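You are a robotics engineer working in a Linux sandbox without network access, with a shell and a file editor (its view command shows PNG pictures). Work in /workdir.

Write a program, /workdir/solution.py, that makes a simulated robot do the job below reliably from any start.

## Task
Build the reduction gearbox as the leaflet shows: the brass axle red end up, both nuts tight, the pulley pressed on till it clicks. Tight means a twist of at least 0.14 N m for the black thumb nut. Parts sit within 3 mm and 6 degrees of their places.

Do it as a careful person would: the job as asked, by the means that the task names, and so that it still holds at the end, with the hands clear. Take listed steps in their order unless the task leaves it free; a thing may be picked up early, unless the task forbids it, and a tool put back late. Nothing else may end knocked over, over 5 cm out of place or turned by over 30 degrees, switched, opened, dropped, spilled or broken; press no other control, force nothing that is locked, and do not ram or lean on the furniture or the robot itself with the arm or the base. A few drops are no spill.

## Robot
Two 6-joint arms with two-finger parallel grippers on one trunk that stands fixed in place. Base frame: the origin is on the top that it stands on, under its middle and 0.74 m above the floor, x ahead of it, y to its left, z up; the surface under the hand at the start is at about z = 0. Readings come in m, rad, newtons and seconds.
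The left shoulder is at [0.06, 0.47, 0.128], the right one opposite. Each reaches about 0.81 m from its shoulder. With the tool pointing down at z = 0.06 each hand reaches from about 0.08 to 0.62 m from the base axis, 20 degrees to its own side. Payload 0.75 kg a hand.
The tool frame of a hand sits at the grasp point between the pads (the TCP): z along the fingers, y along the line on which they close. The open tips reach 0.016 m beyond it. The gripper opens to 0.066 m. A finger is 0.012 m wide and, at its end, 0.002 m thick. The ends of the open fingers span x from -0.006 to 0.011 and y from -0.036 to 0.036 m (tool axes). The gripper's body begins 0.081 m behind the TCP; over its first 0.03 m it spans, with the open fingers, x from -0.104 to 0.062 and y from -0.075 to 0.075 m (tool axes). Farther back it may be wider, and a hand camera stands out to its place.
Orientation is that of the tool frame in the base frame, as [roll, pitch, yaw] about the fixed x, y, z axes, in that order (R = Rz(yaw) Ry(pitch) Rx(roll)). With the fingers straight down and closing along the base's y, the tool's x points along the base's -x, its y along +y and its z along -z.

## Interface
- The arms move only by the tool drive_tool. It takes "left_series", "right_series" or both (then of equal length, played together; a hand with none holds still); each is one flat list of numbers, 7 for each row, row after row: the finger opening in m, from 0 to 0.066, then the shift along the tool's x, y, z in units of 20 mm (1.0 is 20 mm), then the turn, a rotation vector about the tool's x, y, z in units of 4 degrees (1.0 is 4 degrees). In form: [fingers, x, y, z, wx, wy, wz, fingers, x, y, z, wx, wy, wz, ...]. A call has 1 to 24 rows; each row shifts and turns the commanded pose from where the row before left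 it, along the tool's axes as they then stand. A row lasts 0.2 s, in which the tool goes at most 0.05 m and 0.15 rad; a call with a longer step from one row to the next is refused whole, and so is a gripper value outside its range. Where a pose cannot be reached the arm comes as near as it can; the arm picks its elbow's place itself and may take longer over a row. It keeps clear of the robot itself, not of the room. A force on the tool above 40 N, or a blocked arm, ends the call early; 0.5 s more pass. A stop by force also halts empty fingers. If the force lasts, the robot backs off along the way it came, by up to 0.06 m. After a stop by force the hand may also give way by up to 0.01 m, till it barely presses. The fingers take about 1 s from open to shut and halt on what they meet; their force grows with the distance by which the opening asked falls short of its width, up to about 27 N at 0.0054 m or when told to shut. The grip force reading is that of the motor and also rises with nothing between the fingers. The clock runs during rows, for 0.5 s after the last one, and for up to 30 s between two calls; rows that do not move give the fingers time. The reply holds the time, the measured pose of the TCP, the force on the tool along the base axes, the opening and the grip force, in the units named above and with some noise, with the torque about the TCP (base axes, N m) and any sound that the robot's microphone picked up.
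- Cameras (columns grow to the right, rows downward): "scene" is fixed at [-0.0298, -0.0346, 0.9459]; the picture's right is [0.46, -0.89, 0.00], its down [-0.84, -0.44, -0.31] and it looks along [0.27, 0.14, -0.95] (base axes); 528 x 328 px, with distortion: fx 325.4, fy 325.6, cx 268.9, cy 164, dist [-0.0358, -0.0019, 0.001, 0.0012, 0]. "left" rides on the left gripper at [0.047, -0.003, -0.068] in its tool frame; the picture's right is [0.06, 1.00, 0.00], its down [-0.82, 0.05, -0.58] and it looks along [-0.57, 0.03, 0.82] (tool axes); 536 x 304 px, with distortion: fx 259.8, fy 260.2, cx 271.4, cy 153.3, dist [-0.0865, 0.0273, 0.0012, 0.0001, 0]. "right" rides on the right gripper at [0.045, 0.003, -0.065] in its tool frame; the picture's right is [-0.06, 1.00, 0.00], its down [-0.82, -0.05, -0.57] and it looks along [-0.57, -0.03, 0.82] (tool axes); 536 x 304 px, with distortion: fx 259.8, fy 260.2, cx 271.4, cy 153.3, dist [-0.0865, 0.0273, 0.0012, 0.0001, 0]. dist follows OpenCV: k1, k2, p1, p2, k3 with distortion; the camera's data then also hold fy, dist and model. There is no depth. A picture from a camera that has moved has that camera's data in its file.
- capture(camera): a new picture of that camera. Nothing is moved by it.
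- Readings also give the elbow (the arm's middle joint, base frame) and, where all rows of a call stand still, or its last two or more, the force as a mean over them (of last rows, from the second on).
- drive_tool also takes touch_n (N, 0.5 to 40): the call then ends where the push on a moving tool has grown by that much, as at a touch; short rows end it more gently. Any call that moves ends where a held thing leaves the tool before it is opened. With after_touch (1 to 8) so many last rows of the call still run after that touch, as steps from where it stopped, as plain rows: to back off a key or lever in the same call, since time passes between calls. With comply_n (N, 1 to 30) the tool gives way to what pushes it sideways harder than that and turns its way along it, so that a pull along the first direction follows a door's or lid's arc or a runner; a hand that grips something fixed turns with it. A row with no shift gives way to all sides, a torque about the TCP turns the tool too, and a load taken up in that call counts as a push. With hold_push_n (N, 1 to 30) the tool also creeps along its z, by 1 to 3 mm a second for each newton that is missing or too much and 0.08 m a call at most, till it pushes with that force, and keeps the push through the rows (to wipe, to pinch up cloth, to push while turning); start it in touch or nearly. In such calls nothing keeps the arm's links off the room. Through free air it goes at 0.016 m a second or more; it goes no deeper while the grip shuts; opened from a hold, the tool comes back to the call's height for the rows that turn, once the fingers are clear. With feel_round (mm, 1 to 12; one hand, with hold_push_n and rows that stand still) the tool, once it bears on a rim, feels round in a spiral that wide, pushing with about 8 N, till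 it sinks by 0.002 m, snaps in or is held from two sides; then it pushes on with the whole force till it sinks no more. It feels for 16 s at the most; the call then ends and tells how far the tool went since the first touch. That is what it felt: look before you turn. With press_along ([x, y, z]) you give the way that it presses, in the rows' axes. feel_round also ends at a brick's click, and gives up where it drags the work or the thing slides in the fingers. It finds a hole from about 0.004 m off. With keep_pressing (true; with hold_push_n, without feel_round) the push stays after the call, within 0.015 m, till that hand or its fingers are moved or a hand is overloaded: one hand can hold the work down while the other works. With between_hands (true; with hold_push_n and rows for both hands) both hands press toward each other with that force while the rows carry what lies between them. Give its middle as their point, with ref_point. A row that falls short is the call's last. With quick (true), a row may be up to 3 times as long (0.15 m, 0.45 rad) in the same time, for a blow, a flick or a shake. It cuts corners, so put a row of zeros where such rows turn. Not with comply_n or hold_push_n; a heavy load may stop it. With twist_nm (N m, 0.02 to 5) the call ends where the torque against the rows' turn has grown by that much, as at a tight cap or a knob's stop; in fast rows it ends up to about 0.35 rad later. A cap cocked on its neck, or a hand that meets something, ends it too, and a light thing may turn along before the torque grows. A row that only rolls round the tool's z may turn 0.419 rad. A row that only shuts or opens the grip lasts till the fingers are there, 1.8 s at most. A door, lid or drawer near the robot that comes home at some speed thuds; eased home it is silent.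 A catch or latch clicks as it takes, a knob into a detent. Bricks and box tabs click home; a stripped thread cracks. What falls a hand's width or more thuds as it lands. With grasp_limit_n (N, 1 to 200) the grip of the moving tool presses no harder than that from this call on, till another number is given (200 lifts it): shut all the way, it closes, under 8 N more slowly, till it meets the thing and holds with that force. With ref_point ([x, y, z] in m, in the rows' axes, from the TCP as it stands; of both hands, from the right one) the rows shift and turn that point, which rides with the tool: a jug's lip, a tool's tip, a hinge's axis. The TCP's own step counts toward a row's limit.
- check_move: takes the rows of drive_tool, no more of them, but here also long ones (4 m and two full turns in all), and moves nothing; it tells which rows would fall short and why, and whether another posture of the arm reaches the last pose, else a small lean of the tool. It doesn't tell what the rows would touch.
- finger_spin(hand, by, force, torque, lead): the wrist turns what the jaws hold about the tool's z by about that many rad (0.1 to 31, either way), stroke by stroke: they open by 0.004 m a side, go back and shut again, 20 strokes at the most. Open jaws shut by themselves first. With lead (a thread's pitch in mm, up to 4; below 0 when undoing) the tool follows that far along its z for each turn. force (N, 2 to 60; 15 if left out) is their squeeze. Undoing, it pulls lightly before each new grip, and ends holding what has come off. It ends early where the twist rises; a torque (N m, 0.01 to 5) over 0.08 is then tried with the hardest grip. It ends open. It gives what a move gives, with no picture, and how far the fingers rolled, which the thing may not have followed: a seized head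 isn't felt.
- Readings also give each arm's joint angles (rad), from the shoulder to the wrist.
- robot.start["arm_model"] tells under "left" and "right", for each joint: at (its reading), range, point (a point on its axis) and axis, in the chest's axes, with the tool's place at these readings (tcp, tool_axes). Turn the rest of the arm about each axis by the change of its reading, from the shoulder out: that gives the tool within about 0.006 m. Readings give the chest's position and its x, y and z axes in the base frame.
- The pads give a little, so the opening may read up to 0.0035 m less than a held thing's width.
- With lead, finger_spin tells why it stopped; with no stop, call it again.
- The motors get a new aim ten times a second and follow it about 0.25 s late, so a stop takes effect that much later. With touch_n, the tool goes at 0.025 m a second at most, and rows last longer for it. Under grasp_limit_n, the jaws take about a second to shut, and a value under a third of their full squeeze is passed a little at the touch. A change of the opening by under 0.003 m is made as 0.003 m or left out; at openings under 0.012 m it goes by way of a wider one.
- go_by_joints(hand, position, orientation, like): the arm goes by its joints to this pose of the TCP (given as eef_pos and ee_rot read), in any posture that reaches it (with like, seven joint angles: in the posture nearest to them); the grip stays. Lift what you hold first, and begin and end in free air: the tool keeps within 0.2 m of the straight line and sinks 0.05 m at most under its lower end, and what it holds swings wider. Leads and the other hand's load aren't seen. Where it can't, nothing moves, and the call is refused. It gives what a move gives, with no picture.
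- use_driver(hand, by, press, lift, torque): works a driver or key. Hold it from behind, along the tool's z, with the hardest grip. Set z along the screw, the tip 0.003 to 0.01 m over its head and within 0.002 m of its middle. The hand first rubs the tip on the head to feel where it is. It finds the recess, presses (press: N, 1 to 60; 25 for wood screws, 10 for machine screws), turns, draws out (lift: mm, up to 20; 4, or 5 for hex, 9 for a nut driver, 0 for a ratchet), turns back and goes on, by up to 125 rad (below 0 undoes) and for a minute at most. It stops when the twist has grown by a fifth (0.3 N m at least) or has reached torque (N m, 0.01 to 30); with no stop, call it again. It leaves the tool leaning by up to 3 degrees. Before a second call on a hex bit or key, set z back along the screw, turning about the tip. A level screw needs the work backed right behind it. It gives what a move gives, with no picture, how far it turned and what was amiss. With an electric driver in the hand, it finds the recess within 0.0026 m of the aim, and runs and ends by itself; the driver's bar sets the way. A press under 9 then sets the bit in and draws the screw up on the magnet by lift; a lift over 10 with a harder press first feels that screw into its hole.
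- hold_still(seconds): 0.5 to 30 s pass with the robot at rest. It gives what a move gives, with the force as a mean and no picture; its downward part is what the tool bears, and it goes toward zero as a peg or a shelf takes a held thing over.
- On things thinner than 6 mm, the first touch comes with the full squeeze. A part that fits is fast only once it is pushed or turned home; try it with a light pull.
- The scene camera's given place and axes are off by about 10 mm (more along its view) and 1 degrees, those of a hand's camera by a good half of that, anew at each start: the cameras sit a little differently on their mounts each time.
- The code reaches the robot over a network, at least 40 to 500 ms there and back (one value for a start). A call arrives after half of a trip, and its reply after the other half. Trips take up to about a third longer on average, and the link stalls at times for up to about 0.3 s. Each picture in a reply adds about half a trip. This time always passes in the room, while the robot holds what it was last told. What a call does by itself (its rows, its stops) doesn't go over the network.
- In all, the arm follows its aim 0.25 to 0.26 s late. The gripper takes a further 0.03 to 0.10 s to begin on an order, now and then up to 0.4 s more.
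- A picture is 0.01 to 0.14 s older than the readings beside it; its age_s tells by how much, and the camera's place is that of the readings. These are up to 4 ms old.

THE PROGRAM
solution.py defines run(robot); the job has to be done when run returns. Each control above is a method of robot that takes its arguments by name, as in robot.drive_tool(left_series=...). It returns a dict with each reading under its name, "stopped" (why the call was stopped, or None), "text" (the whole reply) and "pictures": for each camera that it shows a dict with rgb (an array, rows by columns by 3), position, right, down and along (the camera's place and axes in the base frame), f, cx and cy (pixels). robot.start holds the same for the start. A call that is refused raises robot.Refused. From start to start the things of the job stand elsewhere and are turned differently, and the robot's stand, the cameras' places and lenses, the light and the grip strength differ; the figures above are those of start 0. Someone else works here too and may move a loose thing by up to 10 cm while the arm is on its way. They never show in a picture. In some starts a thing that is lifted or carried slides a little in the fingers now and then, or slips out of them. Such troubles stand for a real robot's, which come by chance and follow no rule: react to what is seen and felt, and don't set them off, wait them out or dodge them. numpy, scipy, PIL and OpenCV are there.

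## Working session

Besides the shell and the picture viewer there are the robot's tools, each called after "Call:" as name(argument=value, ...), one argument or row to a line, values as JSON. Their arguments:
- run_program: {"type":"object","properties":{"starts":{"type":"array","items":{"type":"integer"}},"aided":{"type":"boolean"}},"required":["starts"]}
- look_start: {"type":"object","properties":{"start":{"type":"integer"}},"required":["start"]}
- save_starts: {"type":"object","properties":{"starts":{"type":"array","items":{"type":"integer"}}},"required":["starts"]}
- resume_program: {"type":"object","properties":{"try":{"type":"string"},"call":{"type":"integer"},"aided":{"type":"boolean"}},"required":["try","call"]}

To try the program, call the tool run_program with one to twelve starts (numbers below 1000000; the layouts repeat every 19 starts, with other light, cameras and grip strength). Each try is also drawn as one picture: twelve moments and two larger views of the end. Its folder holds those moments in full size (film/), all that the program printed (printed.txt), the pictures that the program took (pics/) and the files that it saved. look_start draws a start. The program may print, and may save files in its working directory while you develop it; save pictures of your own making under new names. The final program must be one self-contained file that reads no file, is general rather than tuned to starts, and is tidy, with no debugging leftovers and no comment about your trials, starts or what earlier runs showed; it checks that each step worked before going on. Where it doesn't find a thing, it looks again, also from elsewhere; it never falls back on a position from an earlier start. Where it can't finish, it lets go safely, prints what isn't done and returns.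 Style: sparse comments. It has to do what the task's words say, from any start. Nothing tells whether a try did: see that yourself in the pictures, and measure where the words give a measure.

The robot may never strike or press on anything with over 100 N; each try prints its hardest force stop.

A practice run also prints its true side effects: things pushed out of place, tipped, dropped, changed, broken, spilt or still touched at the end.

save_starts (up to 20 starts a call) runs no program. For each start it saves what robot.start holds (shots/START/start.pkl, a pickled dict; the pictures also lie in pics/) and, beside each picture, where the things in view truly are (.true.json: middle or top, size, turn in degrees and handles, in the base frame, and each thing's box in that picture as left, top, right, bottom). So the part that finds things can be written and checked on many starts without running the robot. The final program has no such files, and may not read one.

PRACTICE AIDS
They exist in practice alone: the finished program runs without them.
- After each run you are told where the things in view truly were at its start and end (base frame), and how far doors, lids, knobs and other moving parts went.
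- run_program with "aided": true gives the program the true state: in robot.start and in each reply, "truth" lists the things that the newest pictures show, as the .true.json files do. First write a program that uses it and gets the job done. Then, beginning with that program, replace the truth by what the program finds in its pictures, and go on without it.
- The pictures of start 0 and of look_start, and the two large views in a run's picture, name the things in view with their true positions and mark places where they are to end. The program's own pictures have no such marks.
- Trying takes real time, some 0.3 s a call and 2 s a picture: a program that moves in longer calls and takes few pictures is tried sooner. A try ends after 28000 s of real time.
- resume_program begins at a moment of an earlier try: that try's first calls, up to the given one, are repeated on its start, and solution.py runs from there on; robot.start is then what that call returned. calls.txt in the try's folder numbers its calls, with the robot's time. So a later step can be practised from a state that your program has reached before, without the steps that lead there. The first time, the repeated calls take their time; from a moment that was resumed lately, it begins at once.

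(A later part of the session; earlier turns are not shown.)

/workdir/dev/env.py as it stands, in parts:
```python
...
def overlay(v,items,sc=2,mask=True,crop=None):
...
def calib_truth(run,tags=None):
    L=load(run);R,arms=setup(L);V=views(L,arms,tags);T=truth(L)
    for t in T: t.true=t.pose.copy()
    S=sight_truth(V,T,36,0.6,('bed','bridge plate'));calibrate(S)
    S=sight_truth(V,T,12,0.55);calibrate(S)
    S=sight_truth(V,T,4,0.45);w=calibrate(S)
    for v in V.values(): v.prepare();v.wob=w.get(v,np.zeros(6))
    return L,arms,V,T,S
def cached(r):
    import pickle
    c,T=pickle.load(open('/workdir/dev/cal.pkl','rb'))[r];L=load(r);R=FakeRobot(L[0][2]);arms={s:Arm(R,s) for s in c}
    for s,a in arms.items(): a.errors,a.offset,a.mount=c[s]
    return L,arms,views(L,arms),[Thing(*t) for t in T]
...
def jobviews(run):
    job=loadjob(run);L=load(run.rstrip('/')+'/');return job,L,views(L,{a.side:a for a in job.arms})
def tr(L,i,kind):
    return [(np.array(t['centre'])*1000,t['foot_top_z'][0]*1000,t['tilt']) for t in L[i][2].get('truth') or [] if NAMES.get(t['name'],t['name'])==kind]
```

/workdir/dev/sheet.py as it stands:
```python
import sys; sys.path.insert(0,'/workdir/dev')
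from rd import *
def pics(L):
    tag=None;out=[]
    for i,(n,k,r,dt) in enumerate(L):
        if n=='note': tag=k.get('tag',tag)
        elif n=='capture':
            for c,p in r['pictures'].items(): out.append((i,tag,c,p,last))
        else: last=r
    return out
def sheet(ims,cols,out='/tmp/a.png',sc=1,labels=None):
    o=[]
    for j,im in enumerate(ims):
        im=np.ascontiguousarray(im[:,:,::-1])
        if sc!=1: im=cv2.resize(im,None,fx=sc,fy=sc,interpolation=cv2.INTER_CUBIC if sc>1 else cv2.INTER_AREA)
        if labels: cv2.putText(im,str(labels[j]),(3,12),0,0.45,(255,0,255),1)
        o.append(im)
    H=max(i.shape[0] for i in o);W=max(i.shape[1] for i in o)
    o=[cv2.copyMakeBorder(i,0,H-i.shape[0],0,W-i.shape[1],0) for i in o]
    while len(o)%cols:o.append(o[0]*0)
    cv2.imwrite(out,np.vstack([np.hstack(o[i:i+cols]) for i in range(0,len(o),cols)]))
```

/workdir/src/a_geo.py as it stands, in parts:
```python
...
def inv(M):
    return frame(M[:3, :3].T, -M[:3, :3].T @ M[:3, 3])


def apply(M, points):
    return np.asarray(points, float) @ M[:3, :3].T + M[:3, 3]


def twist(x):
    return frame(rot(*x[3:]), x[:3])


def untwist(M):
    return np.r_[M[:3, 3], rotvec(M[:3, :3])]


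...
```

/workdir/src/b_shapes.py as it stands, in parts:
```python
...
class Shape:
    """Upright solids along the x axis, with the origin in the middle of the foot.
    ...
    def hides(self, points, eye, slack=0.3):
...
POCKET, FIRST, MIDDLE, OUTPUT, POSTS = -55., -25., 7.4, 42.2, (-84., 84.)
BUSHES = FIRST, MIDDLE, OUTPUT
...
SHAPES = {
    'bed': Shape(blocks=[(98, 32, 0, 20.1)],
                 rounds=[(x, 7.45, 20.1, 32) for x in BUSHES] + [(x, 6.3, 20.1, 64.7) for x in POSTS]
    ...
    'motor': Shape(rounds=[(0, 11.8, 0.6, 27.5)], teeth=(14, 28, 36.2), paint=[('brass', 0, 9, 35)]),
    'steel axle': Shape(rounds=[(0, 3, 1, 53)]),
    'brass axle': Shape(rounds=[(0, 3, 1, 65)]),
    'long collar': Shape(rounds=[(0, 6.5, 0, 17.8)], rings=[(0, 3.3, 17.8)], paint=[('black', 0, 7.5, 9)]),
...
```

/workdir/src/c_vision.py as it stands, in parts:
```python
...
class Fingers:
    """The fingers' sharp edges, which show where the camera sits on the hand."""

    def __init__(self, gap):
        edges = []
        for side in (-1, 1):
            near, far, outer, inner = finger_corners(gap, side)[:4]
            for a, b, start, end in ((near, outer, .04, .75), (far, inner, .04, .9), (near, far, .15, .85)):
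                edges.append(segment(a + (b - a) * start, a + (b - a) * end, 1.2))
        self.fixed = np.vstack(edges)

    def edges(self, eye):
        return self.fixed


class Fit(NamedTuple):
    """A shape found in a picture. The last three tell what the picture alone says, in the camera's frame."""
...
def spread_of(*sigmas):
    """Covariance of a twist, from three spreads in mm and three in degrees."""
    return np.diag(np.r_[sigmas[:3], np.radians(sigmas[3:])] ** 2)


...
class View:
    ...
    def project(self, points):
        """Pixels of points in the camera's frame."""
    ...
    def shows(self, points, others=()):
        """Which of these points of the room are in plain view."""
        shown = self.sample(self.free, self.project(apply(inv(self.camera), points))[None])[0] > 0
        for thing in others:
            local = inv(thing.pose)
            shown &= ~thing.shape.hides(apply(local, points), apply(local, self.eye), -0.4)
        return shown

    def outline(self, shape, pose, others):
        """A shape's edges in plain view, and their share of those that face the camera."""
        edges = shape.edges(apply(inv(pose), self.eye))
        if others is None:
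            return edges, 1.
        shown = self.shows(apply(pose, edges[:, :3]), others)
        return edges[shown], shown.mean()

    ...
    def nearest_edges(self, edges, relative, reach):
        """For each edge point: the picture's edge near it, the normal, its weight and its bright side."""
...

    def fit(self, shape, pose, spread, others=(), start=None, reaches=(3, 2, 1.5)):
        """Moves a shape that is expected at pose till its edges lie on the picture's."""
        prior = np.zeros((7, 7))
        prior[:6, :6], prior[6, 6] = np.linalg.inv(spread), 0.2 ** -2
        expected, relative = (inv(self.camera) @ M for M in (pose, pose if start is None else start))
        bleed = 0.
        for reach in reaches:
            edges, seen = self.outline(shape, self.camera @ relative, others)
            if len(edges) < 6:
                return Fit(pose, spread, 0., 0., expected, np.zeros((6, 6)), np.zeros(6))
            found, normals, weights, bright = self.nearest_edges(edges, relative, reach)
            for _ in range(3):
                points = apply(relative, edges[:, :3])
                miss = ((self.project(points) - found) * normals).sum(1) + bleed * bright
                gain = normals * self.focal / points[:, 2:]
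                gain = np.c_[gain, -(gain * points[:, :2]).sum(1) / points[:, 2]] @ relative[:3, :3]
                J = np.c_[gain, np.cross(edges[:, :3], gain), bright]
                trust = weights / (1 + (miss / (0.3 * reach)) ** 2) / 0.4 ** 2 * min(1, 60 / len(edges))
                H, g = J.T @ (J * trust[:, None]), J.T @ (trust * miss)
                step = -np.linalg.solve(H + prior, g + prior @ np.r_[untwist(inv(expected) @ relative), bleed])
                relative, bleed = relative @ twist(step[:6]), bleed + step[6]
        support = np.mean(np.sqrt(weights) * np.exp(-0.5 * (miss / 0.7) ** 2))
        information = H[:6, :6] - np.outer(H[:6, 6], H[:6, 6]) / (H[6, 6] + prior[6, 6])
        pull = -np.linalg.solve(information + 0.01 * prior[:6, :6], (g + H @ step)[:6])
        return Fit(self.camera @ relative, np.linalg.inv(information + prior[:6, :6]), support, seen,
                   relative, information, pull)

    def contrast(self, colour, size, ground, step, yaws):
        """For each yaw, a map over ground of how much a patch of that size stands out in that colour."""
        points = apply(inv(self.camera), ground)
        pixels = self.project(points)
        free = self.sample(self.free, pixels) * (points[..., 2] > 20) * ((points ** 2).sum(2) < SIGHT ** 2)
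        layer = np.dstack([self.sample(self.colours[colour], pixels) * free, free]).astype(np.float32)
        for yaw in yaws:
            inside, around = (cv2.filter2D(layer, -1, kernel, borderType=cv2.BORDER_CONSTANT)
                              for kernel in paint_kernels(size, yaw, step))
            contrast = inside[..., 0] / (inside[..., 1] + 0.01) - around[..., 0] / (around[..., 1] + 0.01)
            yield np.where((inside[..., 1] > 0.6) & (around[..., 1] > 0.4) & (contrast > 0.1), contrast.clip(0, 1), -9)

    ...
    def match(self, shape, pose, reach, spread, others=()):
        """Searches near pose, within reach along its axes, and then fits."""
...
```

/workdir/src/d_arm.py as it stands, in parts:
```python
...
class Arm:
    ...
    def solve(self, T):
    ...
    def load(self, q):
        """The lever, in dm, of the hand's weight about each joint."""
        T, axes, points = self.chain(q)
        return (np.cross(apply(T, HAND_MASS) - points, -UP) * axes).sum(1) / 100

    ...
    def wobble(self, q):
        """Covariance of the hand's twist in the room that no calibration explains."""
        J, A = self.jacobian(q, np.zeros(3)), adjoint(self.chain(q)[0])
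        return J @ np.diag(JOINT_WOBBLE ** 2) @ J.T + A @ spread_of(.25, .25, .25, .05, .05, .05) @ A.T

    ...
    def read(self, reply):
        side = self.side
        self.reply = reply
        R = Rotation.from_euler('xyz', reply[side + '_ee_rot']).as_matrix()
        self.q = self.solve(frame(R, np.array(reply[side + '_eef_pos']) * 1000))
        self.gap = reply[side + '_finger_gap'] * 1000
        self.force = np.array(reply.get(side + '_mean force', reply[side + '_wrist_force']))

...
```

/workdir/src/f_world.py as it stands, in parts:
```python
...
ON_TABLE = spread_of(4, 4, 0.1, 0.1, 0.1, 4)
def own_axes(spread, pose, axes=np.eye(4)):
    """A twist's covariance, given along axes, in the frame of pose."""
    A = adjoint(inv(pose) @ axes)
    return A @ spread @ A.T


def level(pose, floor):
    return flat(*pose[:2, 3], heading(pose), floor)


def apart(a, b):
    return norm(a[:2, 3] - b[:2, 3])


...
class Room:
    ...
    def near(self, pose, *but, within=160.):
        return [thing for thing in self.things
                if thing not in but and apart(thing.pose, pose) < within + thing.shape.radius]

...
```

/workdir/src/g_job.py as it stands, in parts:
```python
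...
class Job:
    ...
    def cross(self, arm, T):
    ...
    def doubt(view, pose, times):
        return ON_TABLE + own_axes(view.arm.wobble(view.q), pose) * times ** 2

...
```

View /tmp/a.png

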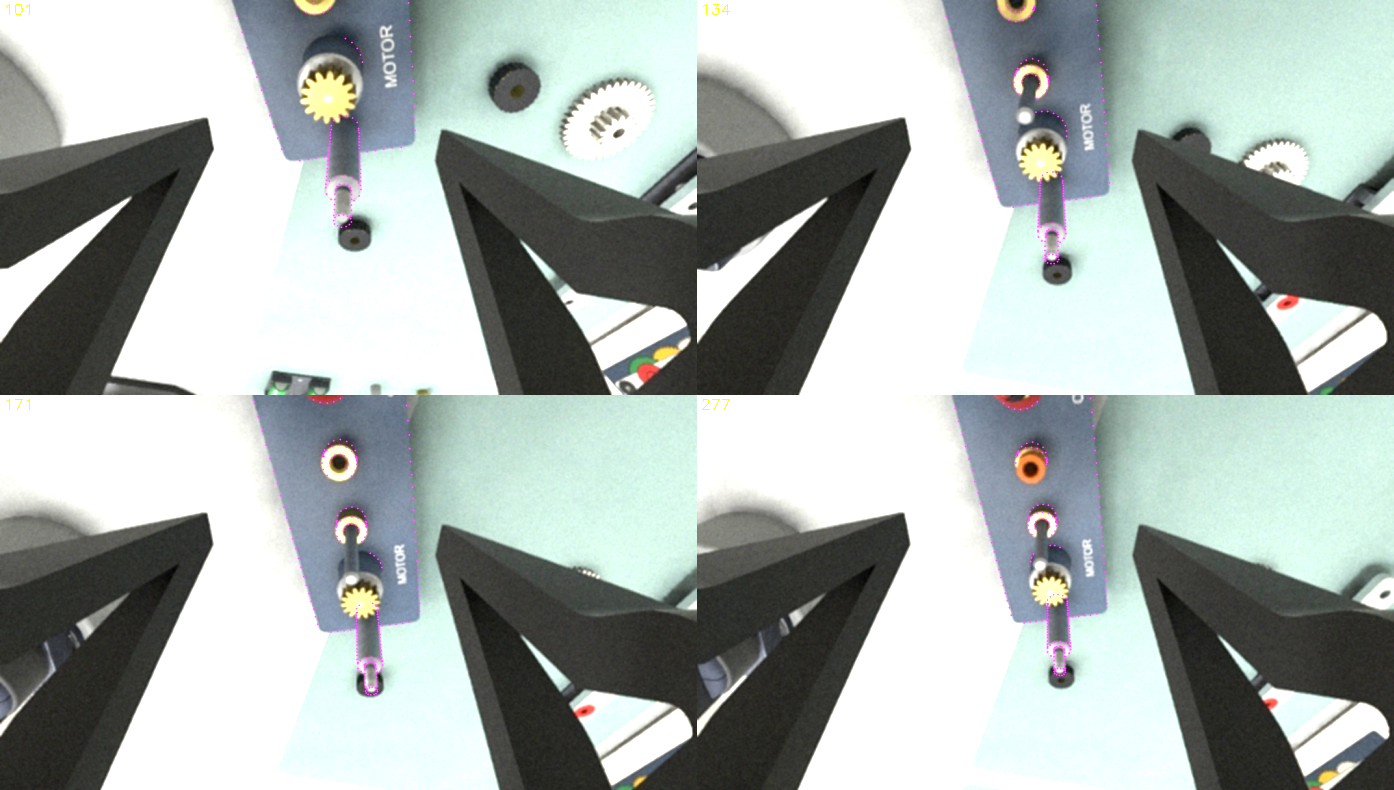

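```bash
mkdir -p /workdir/dev && cd /workdir && cat > dev/refine.py <<'E'
# exec after env.py. refine(make, p0, free, obs): obs = [(view, pose, spread, others)]
def refine(make,p0,free,obs,rounds=4,sig=1.0,verbose=True):
    p=dict(p0); poses=[o[1] for o in obs]
    for it in range(rounds):
        S=make(**p); n=len(free); H=np.eye(n)/sig**2; g=np.array([p[k]-p0[k] for k in free])/sig**2; sups=[]
        Sd=[make(**dict(p,**{k:p[k]+1e-4})) for k in free]
        for j,(v,pose0,sp,oth) in enumerate(obs):
            f=v.fit(S,pose0,sp,oth,poses[j]); poses[j]=f.pose; sups.append(f.support)
            if f.support<0.4: continue
            eye=apply(inv(f.pose),v.eye)
            def alle(s):
                h=s.hides; s.hides=lambda pts,e,slack=0.3: np.zeros(len(pts),bool); e=s.edges(eye); del s.hides; return e
            E=alle(S); keep=~S.hides(E[:,:3],eye)&v.shows(apply(f.pose,E[:,:3]),oth)
            try: D=np.stack([(alle(s)-E)[keep,:3]/1e-4 for s in Sd],1)
            except ValueError: continue
            E=E[keep]; rel=f.relative
            found,nor,w,br=v.nearest_edges(E,rel,1.5)
            P=apply(rel,E[:,:3]); miss=((v.project(P)-found)*nor).sum(1)
            gain=nor*v.focal/P[:,2:]; gain=np.c_[gain,-(gain*P[:,:2]).sum(1)/P[:,2]]@rel[:3,:3]
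            J=np.c_[gain,np.cross(E[:,:3],gain),br,np.einsum('nkd,nd->nk',D,gain)]
            t=w/(1+(miss/0.5)**2)/0.4**2*min(1,60/len(E))
            A=J.T@(J*t[:,None]); b=J.T@(t*miss)
            Pr=np.zeros((7,7));Pr[:6,:6]=np.linalg.inv(sp);Pr[6,6]=25
            A[:7,:7]+=Pr; b[:7]+=Pr@np.r_[untwist(inv(pose0)@f.pose),0]
            K=A[7:,:7]@np.linalg.inv(A[:7,:7]); H+=A[7:,7:]-K@A[:7,7:]; g+=b[7:]-K@b[:7]
        d=-np.linalg.solve(H,g)
        for k,x in zip(free,d): p[k]+=x
        if verbose: print(it,'support %.3f'%np.mean(sups),'n',sum(s>0.4 for s in sups),'max step %.2f'%abs(d).max())
    sd=np.sqrt(np.diag(np.linalg.inv(H)))
    print({k:f'{p[k]:.2f}±{s:.2f}' for k,s in zip(free,sd)})
    return p,poses
E
cat > /tmp/t.py <<'E'
exec(open('/workdir/dev/env.py').read());exec(open('/workdir/dev/refine.py').read())
job,L,V=jobviews('012_start6')
print(len(V),list(V)[:60])
def bed(hl=98,hw=32,bot=0.,top=22,br=7.45,bt=34,x1=-25,x2=7.4,x3=42.2,px=-55,pr=12.2,po=84,por=6.3,pt=66.7,sr=2.8,st=81,rr=12,ch=3.9,chz=34):
    B=(x1,x2,x3);P=(-po,po)
    return Shape(blocks=[(hl,hw,bot,top)],rounds=[(x,br,top,bt) for x in B]+[(x,por,top,pt) for x in P]+[(x,sr,pt,st) for x in P],
      rings=[(px,pr,top),(x3,rr,top)]+[(x,ch,chz) for x in B])
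import inspect
p0={k:v.default+1e-3 for k,v in inspect.signature(bed).parameters.items()}
S=bed();obs=[]
for i,v in V.items():
    if i>95: continue
    pose=level(job.bed.pose,0);oth=job.room.near(pose,job.bed)
    if norm(v.eye-pose[:3,3])>330 or v.outline(S,pose,oth)[1]<0.25 or v.gap<60: continue
    sp=ON_TABLE+own_axes(v.arm.wobble(v.q),pose)*4+spread_of(0,0,1,0,0,0)
    f=v.match(S,pose,(4,4,0),sp,oth);print(i,'%.2f %.2f'%(f.support,f.seen),untwist(inv(pose)@f.pose)*[1,1,1,57,57,57],norm(v.eye-pose[:3,3]).round())
    obs.append((v,pose,sp,oth))
refine(bed,p0,[k for k in p0 if k not in('top','hw')],obs)
E
python /tmp/t.py
```

```text
39 [6, 8, 10, 12, 14, 16, 18, 20, 22, 24, 26, 29, 31, 33, 35, 37, 39, 41, 43, 45, 47, 49, 52, 54, 56, 58, 60, 64, 68, 71, 74, 76, 78, 81, 85, 87, 89, 97, 102]
35 0.79 0.95 [-0.59  0.53  0.02  0.3   0.16  0.07] 295.0
37 0.84 0.69 [-0.14 -0.   -0.62 -0.28  0.12 -0.13] 309.0
52 0.81 0.47 [ 0.3   0.38 -1.2   0.21 -0.09  0.03] 212.0
54 0.80 0.78 [ 0.08  0.61 -0.92  0.26  0.18  0.04] 212.0
56 0.83 0.56 [ 0.38  0.27 -0.84  0.03 -0.06  0.06] 211.0
58 0.83 0.51 [ 0.23  0.38 -0.13 -0.3  -0.19 -0.01] 211.0
60 0.80 0.53 [ 0.35  0.7  -1.41  0.11 -0.15  0.03] 211.0
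64 0.76 0.35 [ 0.69  0.43  0.6   0.01 -0.29  0.13] 198.0
68 0.80 0.90 [ 0.1   0.14 -1.02 -0.17  0.15  0.03] 212.0
0 support 0.807 n 9 max step 0.00
1 support 0.806 n 9 max step 0.00
2 support 0.806 n 9 max step 0.00
3 support 0.806 n 9 max step 0.00
{'hl': '98.00±1.00', 'bot': '0.00±1.00', 'br': '7.45±1.00', 'bt': '34.00±1.00', 'x1': '-25.00±1.00', 'x2': '7.40±1.00', 'x3': '42.20±1.00', 'px': '-55.00±1.00', 'pr': '12.20±1.00', 'po': '84.00±1.00', 'por': '6.30±1.00', 'pt': '66.70±1.00', 'sr': '2.80±1.00', 'st': '81.00±1.00', 'rr': '12.00±1.00', 'ch': '3.90±1.00', 'chz': '34.00±1.00'}
```

```bash
cd /workdir && cat > /tmp/t.py <<'E'
exec(open('/workdir/dev/env.py').read());exec(open('/workdir/dev/refine.py').read())
def bed(hl=98.01,hw=32,bot=0.,top=22,br=7.45,bt=34.01,x1=-25,x2=7.4,x3=42.2,px=-55,pr=12.2,po=84,por=6.3,pt=66.7,sr=2.8,st=81,rr=12,ch=3.9,chz=34):
    B=(x1,x2,x3);P=(-po,po)
    return Shape(blocks=[(hl,hw,bot,top)],rounds=[(x,br,top,bt) for x in B]+[(x,por,top,pt) for x in P]+[(x,sr,pt,st) for x in P],
      rings=[(px,pr,top),(x3,rr,top)]+[(x,ch,chz) for x in B])
import inspect
p0={k:v.default for k,v in inspect.signature(bed).parameters.items()}
S=bed();obs=[]
job,L,V=jobviews('012_start6')
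for i,v in V.items():
    if i>95: continue
    pose=level(job.bed.pose,0);oth=job.room.near(pose,job.bed)
    if norm(v.eye-pose[:3,3])>330 or v.outline(S,pose,oth)[1]<0.25 or v.gap<60: continue
    sp=ON_TABLE+own_axes(v.arm.wobble(v.q),pose)*4+spread_of(0,0,1,0,0,0)
    f=v.match(S,pose,(4,4,0),sp,oth)
    obs.append((v,pose,sp,oth))
import pickle
print(list(pickle.load(open('/workdir/dev/cal.pkl','rb'))))
for r in pickle.load(open('/workdir/dev/cal.pkl','rb')):
    L,arms,V,T=cached(r); b=[t for t in T if t.kind=='bed'][0];n=0
    for i,v in V.items():
        pose=b.pose;oth=[t for t in T if t is not b and apart(t.pose,pose)<200]
        if norm(v.eye-pose[:3,3])>290 or v.outline(S,pose,oth)[1]<0.25 or v.gap<60: continue
        sp=ON_TABLE+own_axes(v.arm.wobble(v.q),pose)*4+spread_of(0,0,1,0,0,0)
        f=v.match(S,pose,(4,4,0),sp,oth)
        if f.support>0.6: obs.append((v,pose,sp,oth));n+=1
    print(r,n)
p,poses=refine(bed,p0,[k for k in p0 if k not in('top','hw')],obs,6)
print('z',np.round([P[2,3] for P in poses],1))
p,poses=refine(bed,p0,[k for k in p0 if k not in('top','st')],obs,6)
print('z',np.round([P[2,3] for P in poses],1))
E
time python /tmp/t.py
```

```text
['008_start0/', '008_start2/', '009_start1/', '009_start12/', '009_start17/', '009_start4/', '009_start6/', '009_start8/', '005_start1/']
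008_start0/ 1
008_start2/ 1
009_start1/ 1
009_start12/ 0
009_start17/ 2
009_start4/ 2
009_start6/ 0
009_start8/ 0
005_start1/ 55
0 support 0.781 n 71 max step 0.33
1 support 0.788 n 71 max step 0.30
2 support 0.791 n 71 max step 0.28
3 support 0.793 n 71 max step 0.21
4 support 0.794 n 71 max step 0.15
5 support 0.795 n 71 max step 0.09
{'hl': '97.92±0.06', 'bot': '0.48±0.10', 'br': '7.42±0.01', 'bt': '33.67±0.05', 'x1': '-24.99±0.04', 'x2': '7.41±0.04', 'x3': '42.20±0.04', 'px': '-54.95±0.05', 'pr': '12.22±0.02', 'po': '83.99±0.05', 'por': '6.36±0.01', 'pt': '66.58±0.06', 'sr': '2.73±0.02', 'st': '79.64±0.08', 'rr': '11.99±0.02', 'ch': '3.95±0.02', 'chz': '34.00±0.06'}
z [ 0.3 -0.5 -1.  -0.7 -1.  -0.6 -1.1 -0.  -0.8 -0.5 -1.   0.7 -0.5 -0.1 -0.2 -0.3 -0.6 -1.5 -1.  -0.3 -0.3 -0.7 -0.8 -0.5 -1.1 -1.1 -0.8 -0.2 -1.1 -0.7 -1.  -0.5 -1.  -0.3 -0.7 -0.7 -0.7 -0.6  0.3
  0.3 -0.3 -0.1 -0.4 -0.3  0.2  0.5  0.1 -0.  -0.9 -0.5 -0.2 -0.6 -0.2  0.2 -0.1 -0.4 -0.8 -0.6 -0.8  0.  -0.5 -0.5 -0.9 -0.9 -1.  -1.  -0.3 -0.8 -1.1 -1.2  0.4]
0 support 0.781 n 71 max step 0.26
1 support 0.786 n 71 max step 0.12
2 support 0.787 n 71 max step 0.07
3 support 0.786 n 71 max step 0.05
4 support 0.785 n 71 max step 0.05
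5 support 0.786 n 71 max step 0.03
{'hl': '97.66±0.10', 'hw': '31.89±0.03', 'bot': '0.53±0.10', 'br': '7.41±0.01', 'bt': '33.63±0.04', 'x1': '-24.95±0.05', 'x2': '7.37±0.04', 'x3': '42.09±0.05', 'px': '-54.82±0.07', 'pr': '12.16±0.02', 'po': '83.80±0.09', 'por': '6.34±0.02', 'pt': '66.45±0.06', 'sr': '2.64±0.02', 'rr': '11.96±0.03', 'ch': '3.92±0.02', 'chz': '33.95±0.06'}
z [ 0.7  0.1 -0.6 -0.3 -0.2  0.3 -0.8  0.9 -0.5 -0.1 -0.6  1.2 -0.1  0.5  0.5  0.1 -0.1 -1.2 -0.6  0.1 -0.1 -0.3 -0.2 -0.3 -0.4 -0.4 -0.2  0.4 -0.4  0.  -0.6 -0.1 -0.7  0.2 -0.  -0.2 -0.1 -0.3  0.6
  0.4  0.1  0.2 -0.1  0.1 -0.   0.9 -0.1  0.3 -0.4  0.   0.  -0.3  0.   0.5  0.2  0.1 -0.4 -0.1 -0.4  0.2 -0.1 -0.3 -0.1 -0.3 -0.5 -0.5  0.3 -0.3 -0.8 -1.   0.8]
real	0m18.689s
user	0m18.371s
sys	0m0.458s
```

```bash
cd /workdir && sed -n 25,100p runs/016*/printed.txt | cut -c1-170 | grep -v settled; python - <<'E'
exec(open('/workdir/dev/env.py').read())
job,L,V=jobviews('016_start6')
ims=[];lab=[]
for i in (111,115,122,153,157,181,185,192):
    j=i-68
    if j in V: ims.append(np.clip(V[j].rgb[20:230,200:340]*1.5,0,255).astype(np.uint8));lab.append(i)
    else: print('no',i)
sheet(ims,4,sc=2.5,labels=lab)
E
```

```text
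[101] truth [185, 84] foot 15 tilt 2
[101] === plan Step(kind='steel axle', x=-25.0, seat=20, mouth=32) 0.00 left [-0.5 -0.3  2.6  0.   0.9 -0.2] [-1.3  0.2  1.9  0.   1.1  0.1]
[104] far steel axle 0.66 0.71 [-0.7 -1.5 -0.7  0.   0.4 -0.1]
[107] near 0.74 0.71 [-0.4 -0.7 -0.8 -0.3 -0.2  6.2] z 2.48 in tool [ 2.4  0.3 78.8]
[109] near 0.90 0.67 [ 0.3  0.4 -1.1 -0.1  0.1 -2.4] z 1.38 in tool [ 1.7  0.8 50.4]
[111] near 0.89 0.67 [ 0.   0.2 -0.5 -0.  -0.   1.6] z 0.90 in tool [ 1.5  0.3 44.8]
[112] shut 4.70 25.00 [-0.4  0.9 -0.1]
[114] held 4.70 0.71 0.32 moved [-1.6 -0.1 -0.2] up [1.5 0.1] true [229, 374] foot 34 tilt 1
[118] held 4.70 0.66 0.35 moved [-1.   0.3  0.3] up [ 0.6 -0.4] true [173, 109] foot 78 tilt 1
[118] bed 0.88 0.22 [-0.1 -0.4  1.2 -0.1  0.2  0.1] sd [0.2 0.1 0.4 0.3 0.3 0.1]
[120] held 4.70 0.71 0.35 moved [-0.  -0.1  0.2] up [-0.5  0.1] true [171, 110] foot 50 tilt 1
[120] bed 0.77 0.19 [ 0.2  0.2  0.2  0.  -0.  -0. ] sd [0.1 0.1 0.3 0.2 0.2 0.1]
[122] held 4.70 0.70 0.38 moved [0.  0.4 0.5] up [-0.7 -0.4] true [171, 110] foot 41 tilt 2
[122] bed 0.74 0.19 [-0.1  0.2 -0.1  0.  -0.  -0.1] sd [0.1 0.1 0.3 0.2 0.1 0.1]
[123] down 15.50 [-0.9  0.2 16.2] [ 0.2  1.7 -0.4] 
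[124] down 13.00 [ 0.7 -1.5 12.3] [0.3 0.1 0. ] 
[125] down 10.50 [ 2.2 -0.1 10.1] [-0.5  0.6 -0.5] 
[126] down 8.00 [ 1.  -0.7  9.9] [-0.8  0.8 -0.2] 
[127] down 5.50 [ 1.4 -0.9  5.1] [0. 1. 0.] 
[128] down -1.50 [ 1.1 -0.6 -0.9] [-0.6  2.2  2.3] 
[129] down -2 [ 0.9 -0.6 -0.9] [-0.8  2.  -0.5] 
[130] held 4.70 0.66 0.38 moved [0.7 0.1 0.4] up [-2.2 -0.3] true [171, 111] foot 22 tilt 0
[134] bed 0.76 0.44 [ 0.1 -0.3  0.4  0.1  0.1  0.1] sd [0.2 0.1 0.3 0.2 0.2 0.1]
[134] truth [171, 111] foot 22 tilt 1
[134] === plan Step(kind='steel axle', x=7.4, seat=20, mouth=32) 0.00 left [-0.7 -0.3  2.5  0.   0.9  0.4] [-1.3  0.1  2.   0.   1.   0. ]
[137] far steel axle 0.65 0.71 [-0.6 -1.6 -0.2 -0.2 -0.   0. ]
[140] near 0.62 0.70 [-1.3 -0.5 -0.4 -0.2  0.1 -0.1] z 3.41 in tool [ 2.1  1.  79.2]
[142] near 0.62 0.70 [ 0.2  0.  -0.8 -0.3  0.1 -1.2] z 2.60 in tool [ 2.2 -0.2 50. ]
[146] near 0.60 0.67 [ 0.3  0.1 -0.6 -0.1  0.1  3.5] z 2.04 in tool [ 2.4 -0.5 44.7]
[147] shut 4.60 24.90 [ 0.7 -0.1  0. ]
[149] held 4.60 0.82 0.31 moved [-1.1 -0.1 -0.3] up [0.8 0. ] true [229, 335] foot 35 tilt 1
[153] held 4.60 0.56 0.34 moved [-1.5  0.4 -0.6] up [-0.6  0.4] true [156, 137] foot 78 tilt 1
[153] bed 0.88 0.23 [-0.2  0.1  1.1 -0.   0.2 -0. ] sd [0.1 0.1 0.3 0.3 0.2 0.1]
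[155] held 4.60 0.81 0.32 moved [-1.2  0.1  0.7] up [ 0.1 -0.1] true [155, 139] foot 46 tilt 2
[155] bed 0.81 0.22 [-0.5  0.   0.1  0.   0.1 -0. ] sd [0.1 0.1 0.2 0.2 0.1 0.1]
[157] held 4.60 0.54 0.41 moved [ 2.9 -0.9  0.8] up [-1.1  0.8] true [157, 139] foot 40 tilt 1
[157] bed 0.78 0.20 [ 0.8  0.3 -0.1  0.1 -0.1 -0. ] sd [0.1 0.1 0.2 0.2 0.1 0.1]
[158] down 15.50 [ 0.2 -0.4 14.6] [ 0.  -0.1 -0.5] 
[159] down 13.00 [ 1.   0.8 12.6] [-0.9  2.  -0.4] 
[160] down 10.50 [-0.5  0.9 11.8] [-0.5  0.8  0.3] 
[161] down 8.00 [-2.4  0.9 11.5] [0.8 0.3 5.1] 
[162] held 4.60 0.93 0.34 moved [-1.   0.   0.2] up [-0.5  0.1] true [158, 133] foot 34 tilt 1
[163] felt [-11.7   6.1  -0. ] [-0.1  0.   4.4] ['the left tool went since the first touch: [-0.0023, -0.0063, -0.0124]', 'stopped in row 4 (left hand): it sank and bears
[165] held 4.60 0.68 0.34 moved [-0.8 -0.2 -1.4] up [-0.4  0.4] true [156, 127] foot 22 tilt 5
[166] down -2 [-4.2  4.5  1.1] [-0.3 -2.2  1. ] 
[167] held 4.70 0.55 0.41 moved [ 2.9 -0.9  0.4] up [-1.6  1. ] true [154, 132] foot 22 tilt 11
[171] bed 0.81 0.50 [-0.2 -0.3  0.  -0.1  0.1 -0. ] sd [0.2 0.1 0.3 0.2 0.2 0.1]
[171] truth [171, 111] foot 22 tilt 0
[171] === plan Step(kind='brass axle', x=42.2, seat=20, mouth=32) 0.00 left [-0.8 -0.2  2.4  0.   0.9  0. ] [-1.3  0.   2.1  0.   1.   0. ]
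[174] far brass axle 0.79 0.75 [-1.6 -1.1 -0.8  0.   0.1  0.2]
[177] near 0.85 0.75 [ 0.5 -0.2 -0.5 -0.1 -0.1  7. ] z 2.74 in tool [ 1.7 -0.3 90.9]
[179] near 0.86 0.71 [ 0.7  0.2 -1.4  0.  -0.1 -2.4] z 1.36 in tool [ 0.8 -0.8 51.3]
[181] near 0.83 0.71 [ 0.4  0.4 -0.4  0.1 -0.1 -0.5] z 1.00 in tool [ 2.3  1.  47.1]
[182] shut 4.70 25.20 [0.2 0.2 0.3]
[184] held 4.70 0.72 0.40 moved [-0.2  0.   0.2] up [ 0.1 -0.2] true [230, 297] foot 34 tilt 1
[188] held 4.70 0.81 0.40 moved [-0.3  0.   0.2] up [ 0.1 -0.2] true [141, 170] foot 78 tilt 0
[188] bed 0.85 0.23 [-0.1 -0.2  0.6 -0.   0.1  0. ] sd [0.2 0.1 0.4 0.3 0.3 0.1]
[190] held 4.70 0.85 0.38 moved [-0.4 -0.   0.2] up [ 0.3 -0.2] true [142, 170] foot 50 tilt 0
[190] bed 0.85 0.21 [ 0.   0.2  0.1 -0.   0.1  0.1] sd [0.1 0.1 0.3 0.2 0.2 0.1]
[192] held 4.70 0.84 0.40 moved [-0.1  0.   0.1] up [ 0.2 -0.2] true [141, 170] foot 41 tilt 0
[192] bed 0.82 0.21 [ 0.1  0.2  0.2  0.1  0.  -0. ] sd [0.1 0.1 0.2 0.2 0.1 0.1]
[193] down 15.50 [ 1.   0.9 15.9] [-1.2  0.7  0. ] 
[194] down 13.00 [ 0.9  0.6 12.7] [ 0.2  0.9 -0.7] 
[195] down 10.50 [-0.3  0.3 11. ] [1.1 1.2 0.5] 
[196] down 8.00 [ 0.6 -0.1  8.1] [0.9 1.9 0.4] 
[197] down 5.50 [ 0.6 -0.3  5.5] [ 0.5 -0.9 -0.4] 
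[198] down -1.50 [ 0.3  0.1 -0.7] [-0.3  1.5  0.4] 
no 115
no 185
```

View /tmp/a.png

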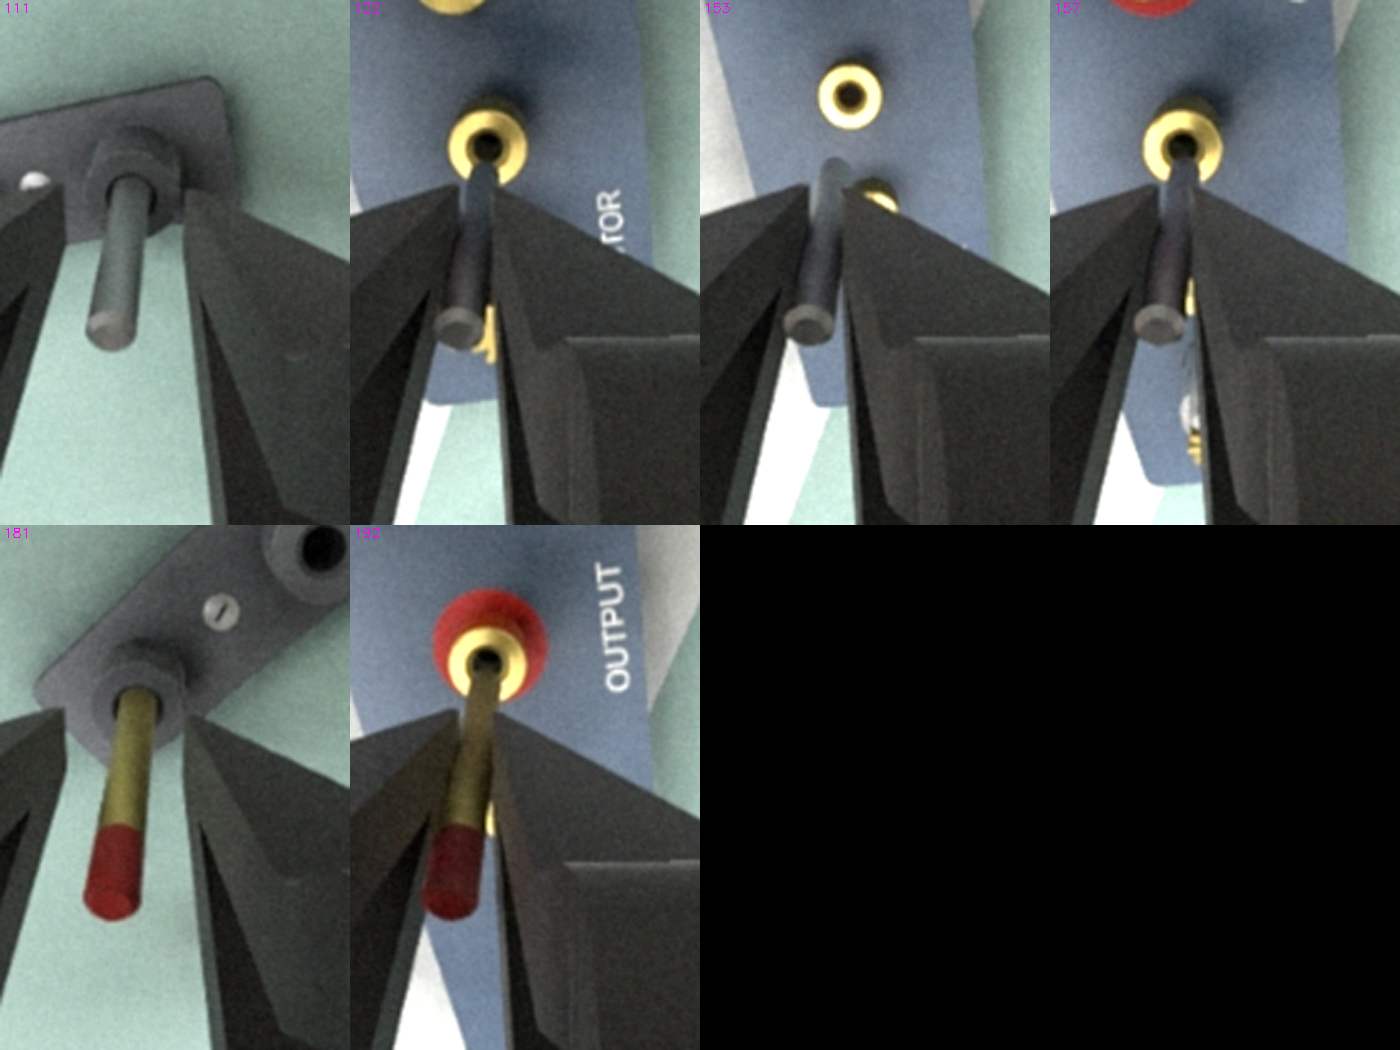

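```bash
cd /workdir && cp -r src /tmp/src_ctx3 && python - <<'E'
import re
p='src/b_shapes.py';s=open(p).read()
a=s.index("    'bed': Shape(");b=s.index("    'bridge plate'")
s=s[:a]+"""    'bed': Shape(blocks=[(97.85, 31.95, 0.5, 21.9)],
                 rounds=[(x, 7.42, 22, 33.7) for x in BUSHES] + [(x, 6.35, 22, 66.5) for x in POSTS]
                 + [(x, 2.73, 66.5, 79.7) for x in POSTS],
                 rings=[(POCKET, 12.2, 22), (OUTPUT, 12, 22)] + [(x, 3.95, 34) for x in BUSHES],
                 paint=[('blue', 0, (98, 32), 19), ('red', OUTPUT, 12, 22)]),
"""+s[b:]
s=s.replace("Shape(rounds=[(0, 3, 1, 53)])","Shape(rounds=[(0, 3, 1, 53)], rings=[(0, 2, 54)])").replace("Shape(rounds=[(0, 3, 1, 65)])","Shape(rounds=[(0, 3, 1, 65)], rings=[(0, 2, 66)])")
open(p,'w').write(s)
p='src/c_vision.py';s=open(p).read()
a=s.index("    def fit(self, shape");b=s.index("    def contrast(")
s=s[:a]+'''    def fit(self, shape, pose, spread, others=(), start=None, reaches=(3, 2, 1.5)):
        """Moves a shape that is expected at pose till its edges lie on the picture's.

        Bright areas may bleed over their edges, and the shape may seem a little wider or slimmer.
        """
        prior = np.diag(np.r_[np.zeros(6), 0.2 ** -2, (0.1 / shape.radius) ** -2])
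        prior[:6, :6] = np.linalg.inv(spread)
        expected, relative = (inv(self.camera) @ M for M in (pose, pose if start is None else start))
        slack = np.zeros(2)
        for reach in reaches:
            edges, seen = self.outline(shape, self.camera @ relative, others)
            if len(edges) < 6:
                return Fit(pose, spread, 0., 0., expected, np.zeros((6, 6)), np.zeros(6))
            found, normals, weights, bright = self.nearest_edges(edges, relative, reach)
            for _ in range(3):
                points = apply(relative, edges[:, :3])
                gain = normals * self.focal / points[:, 2:]
                gain = np.c_[gain, -(gain * points[:, :2]).sum(1) / points[:, 2]] @ relative[:3, :3]
                J = np.c_[gain, np.cross(edges[:, :3], gain), bright, (gain * edges[:, :3])[:, :2].sum(1)]
                miss = ((self.project(points) - found) * normals).sum(1) + J[:, 6:] @ slack
                trust = weights / (1 + (miss / (0.3 * reach)) ** 2) / 0.4 ** 2 * min(1, 60 / len(edges))
                H, g = J.T @ (J * trust[:, None]), J.T @ (trust * miss)
                step = -np.linalg.solve(H + prior, g + prior @ np.r_[untwist(inv(expected) @ relative), slack])
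                relative, slack = relative @ twist(step[:6]), slack + step[6:]
        support = np.mean(np.sqrt(weights) * np.exp(-0.5 * (miss / 0.7) ** 2))
        information = H[:6, :6] - H[:6, 6:] @ np.linalg.solve((H + prior)[6:, 6:], H[6:, :6])
        pull = -np.linalg.solve(information + 0.01 * prior[:6, :6], (g + H @ step)[:6])
        return Fit(self.camera @ relative, np.linalg.inv(information + prior[:6, :6]), support, seen,
                   relative, information, pull)

'''+s[b:]
s=s.replace('''show where the camera sits on the hand."""

''','''show where the camera sits on the hand."""
    radius = 1000.

''')
open(p,'w').write(s)
E
cat > /tmp/t.py <<'E'
exec(open('/workdir/dev/env.py').read());exec(open('/workdir/dev/refine.py').read())
job,L,V=jobviews('016_start6')
for j,v in V.items():
    i=j+68
    for kind,idx in (('steel axle',(107,109,111,140,142,146)),('brass axle',(177,179,181)),('long collar',(210,212,214)),('short collar',(247,249,251)),('white gear',(282,284,287)),('motor',(73,75,77,79))):
        if i in idx:
            c=[t for t in job.room.things if t.kind==kind]
            t=min(c,key=lambda t:apart(t.pose,v.tool));oth=job.room.near(t.pose,t)
            f=v.match(t.shape,t.pose,(5,5,0),job.doubt(v,t.pose,1),oth)
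            g=v.match(t.shape,f.pose,(1,1,0),spread_of(4,4,10,.1,.1,4),oth)
            print(i,kind,'%.2f'%f.support,f.pose[:3,3],'free %.2f'%g.support,g.pose[:3,3],np.sqrt(np.diag(g.spread))[:3],tr(L,j,kind)[:1])
E
python /tmp/t.py
```

```text
79 motor 0.73 [279.36 -14.08   0.5 ] free 0.74 [279.38 -14.05   0.56] [0.18 0.2  0.3 ] [(array([283., -13.,  18.]), 0.0, 0)]
107 steel axle 0.74 [224.92 373.78   3.9 ] free 0.73 [225.93 373.35   1.48] [0.53 1.26 3.05] [(array([230., 373.,  31.]), 4.0, 0)]
109 steel axle 0.82 [224.39 373.84   3.86] free 0.82 [225.18 373.54   2.55] [0.51 1.24 2.07] [(array([230., 373.,  31.]), 4.0, 0)]
111 steel axle 0.78 [224.18 374.04   3.86] free 0.78 [224.92 373.75   2.74] [0.51 1.24 1.86] [(array([230., 373.,  31.]), 4.0, 0)]
140 steel axle 0.63 [225.72 336.56   3.91] free 0.64 [225.98 335.99   2.45] [1.27 0.6  3.15] [(array([171., 111.,  49.]), 22.0, 1)]
142 steel axle 0.71 [225.49 336.88   3.83] free 0.71 [225.7  336.32   2.92] [1.26 0.54 2.07] [(array([171., 111.,  49.]), 22.0, 1)]
146 steel axle 0.69 [225.36 336.93   3.81] free 0.67 [225.76 335.98   2.35] [1.25 0.54 1.92] [(array([171., 111.,  49.]), 22.0, 1)]
177 brass axle 0.77 [225.71 298.16   3.87] free 0.75 [226.76 296.76  -0.07] [1.13 0.84 3.13] [(array([230., 297.,  37.]), 4.0, 0)]
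179 brass axle 0.78 [225.08 298.76   3.83] free 0.78 [225.94 297.63   2.  ] [1.1  0.83 1.77] [(array([230., 297.,  37.]), 4.0, 0)]
181 brass axle 0.79 [225.17 298.62   3.79] free 0.78 [226.01 297.56   2.13] [1.03 0.83 1.62] [(array([230., 297.,  37.]), 4.0, 0)]
210 long collar 0.80 [301.17  39.41  -0.19] free 0.78 [301.06  38.67  -1.98] [0.1  0.59 1.41] [(array([305.,  40.,   9.]), 0.0, 0)]
212 long collar 0.80 [301.22  38.94  -0.26] free 0.83 [301.14  38.29  -1.48] [0.06 0.52 0.97] [(array([305.,  40.,   9.]), 0.0, 0)]
214 long collar 0.82 [301.31  39.12  -0.33] free 0.83 [301.24  38.48  -1.54] [0.07 0.46 0.87] [(array([305.,  40.,   9.]), 0.0, 0)]
247 short collar 0.89 [284.83 270.57  -0.32] free 0.88 [285.47 269.73  -2.81] [0.38 0.49 1.45] [(array([289., 270.,   5.]), 0.0, 0)]
249 short collar 0.75 [284.97 270.65  -0.35] free 0.76 [285.85 269.51  -3.24] [0.39 0.49 1.27] [(array([289., 270.,   5.]), 0.0, 0)]
251 short collar 0.82 [284.73 270.64  -0.4 ] free 0.84 [285.48 269.71  -2.75] [0.37 0.46 1.16] [(array([289., 270.,   5.]), 0.0, 0)]
282 white gear 0.98 [326.99  97.56   0.48] free 0.98 [326.92  97.66   0.76] [0.13 0.19 0.53] [(array([331.,  97.,   8.]), 0.0, 0)]
284 white gear 0.96 [326.9   97.35   0.8 ] free 0.96 [326.81  97.48   1.16] [0.11 0.17 0.45] [(array([331.,  97.,   8.]), 0.0, 0)]
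287 white gear 0.95 [326.84  97.74   0.77] free 0.95 [326.74  97.88   1.14] [0.13 0.18 0.43] [(array([331.,  98.,   8.]), 0.0, 0)]
```

```bash
cd /workdir && cat > /tmp/t.py <<'E'
exec(open('/workdir/dev/env.py').read());exec(open('/workdir/dev/refine.py').read())
import inspect
job,L,V=jobviews('016_start6')
def collar(r=6.5,bot=0.01,top=17.8,b=3.3,bz=17.8): return Shape(rounds=[(0,r,bot,top)],rings=[(0,b,bz)])
def short(r=6.5,bot=0.01,top=8.7,b=3.3,bz=8.7): return Shape(rounds=[(0,r,bot,top)],rings=[(0,b,bz)])
def steel(r=3,top=53.1,b=2,bz=54): return Shape(rounds=[(0,r,1,top)],rings=[(0,b,bz)])
def brass(r=3,top=65.1,b=2,bz=66): return Shape(rounds=[(0,r,1,top)],rings=[(0,b,bz)])
def white(top=6,b=3.1,bz=16): return Shape(teeth=(36,0,top),cores=[(0,8.5,6,16)],rings=[(0,b,bz)])
def motor(r=11.8,bot=.6,top=27.5,pt=36.2): return Shape(rounds=[(0,r,bot,top)],teeth=(14,28,pt))
ims=[]
for kind,make,idx in (('steel axle',steel,(107,109,111,140,142,146)),('brass axle',brass,(177,179,181)),('long collar',collar,(210,212,214)),('short collar',short,(247,249,251)),('white gear',white,(282,284,287)),('motor',motor,(74,76,79))):
    obs=[]
    for i in idx:
        if i-68 not in V: print('no',i);continue
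        v=V[i-68]
        t=min([t for t in job.room.things if t.kind==kind],key=lambda t:apart(t.pose,v.tool));oth=job.room.near(t.pose,t)
        f=v.match(t.shape,t.pose,(5,5,0),job.doubt(v,t.pose,1),oth)
        obs.append((v,level(f.pose,t.pose[2,3]),job.doubt(v,t.pose,1),oth))
    p0={k:v.default for k,v in inspect.signature(make).parameters.items()}
    print(kind);p,poses=refine(make,p0,list(p0),obs,4,0.5,False)
    v=obs[-1][0];S=make(**p)
    c=apply(poses[-1],[0,0,S.height*.6])
    ims.append(cv2.resize(overlay(v,[],4,False,(c,230 if S.radius>10 or S.height>30 else 130)),(460,460)))
    ims.append(cv2.resize(overlay(v,[(S,poses[-1],obs[-1][3])],4,False,(c,230 if S.radius>10 or S.height>30 else 130)),(460,460)))
sheet([np.clip(i*1.4,0,255).astype(np.uint8) for i in ims],4,sc=.8)
E
python /tmp/t.py
```

```text
steel axle
{'r': '2.87±0.02', 'top': '52.82±0.35', 'b': '1.95±0.03', 'bz': '54.25±0.34'}
brass axle
{'r': '2.84±0.03', 'top': '64.85±0.35', 'b': '1.96±0.04', 'bz': '66.21±0.34'}
long collar
{'r': '6.45±0.05', 'bot': '0.09±0.39', 'top': '17.71±0.33', 'b': '3.30±0.50', 'bz': '17.80±0.50'}
short collar
{'r': '6.36±0.04', 'bot': '0.45±0.33', 'top': '8.61±0.30', 'b': '3.13±0.04', 'bz': '8.29±0.29'}
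white gear
{'top': '6.32±0.28', 'b': '3.19±0.04', 'bz': '16.32±0.27'}
motor
{'r': '11.56±0.06', 'bot': '1.21±0.33', 'top': '28.10±0.26', 'pt': '36.50±0.25'}
```

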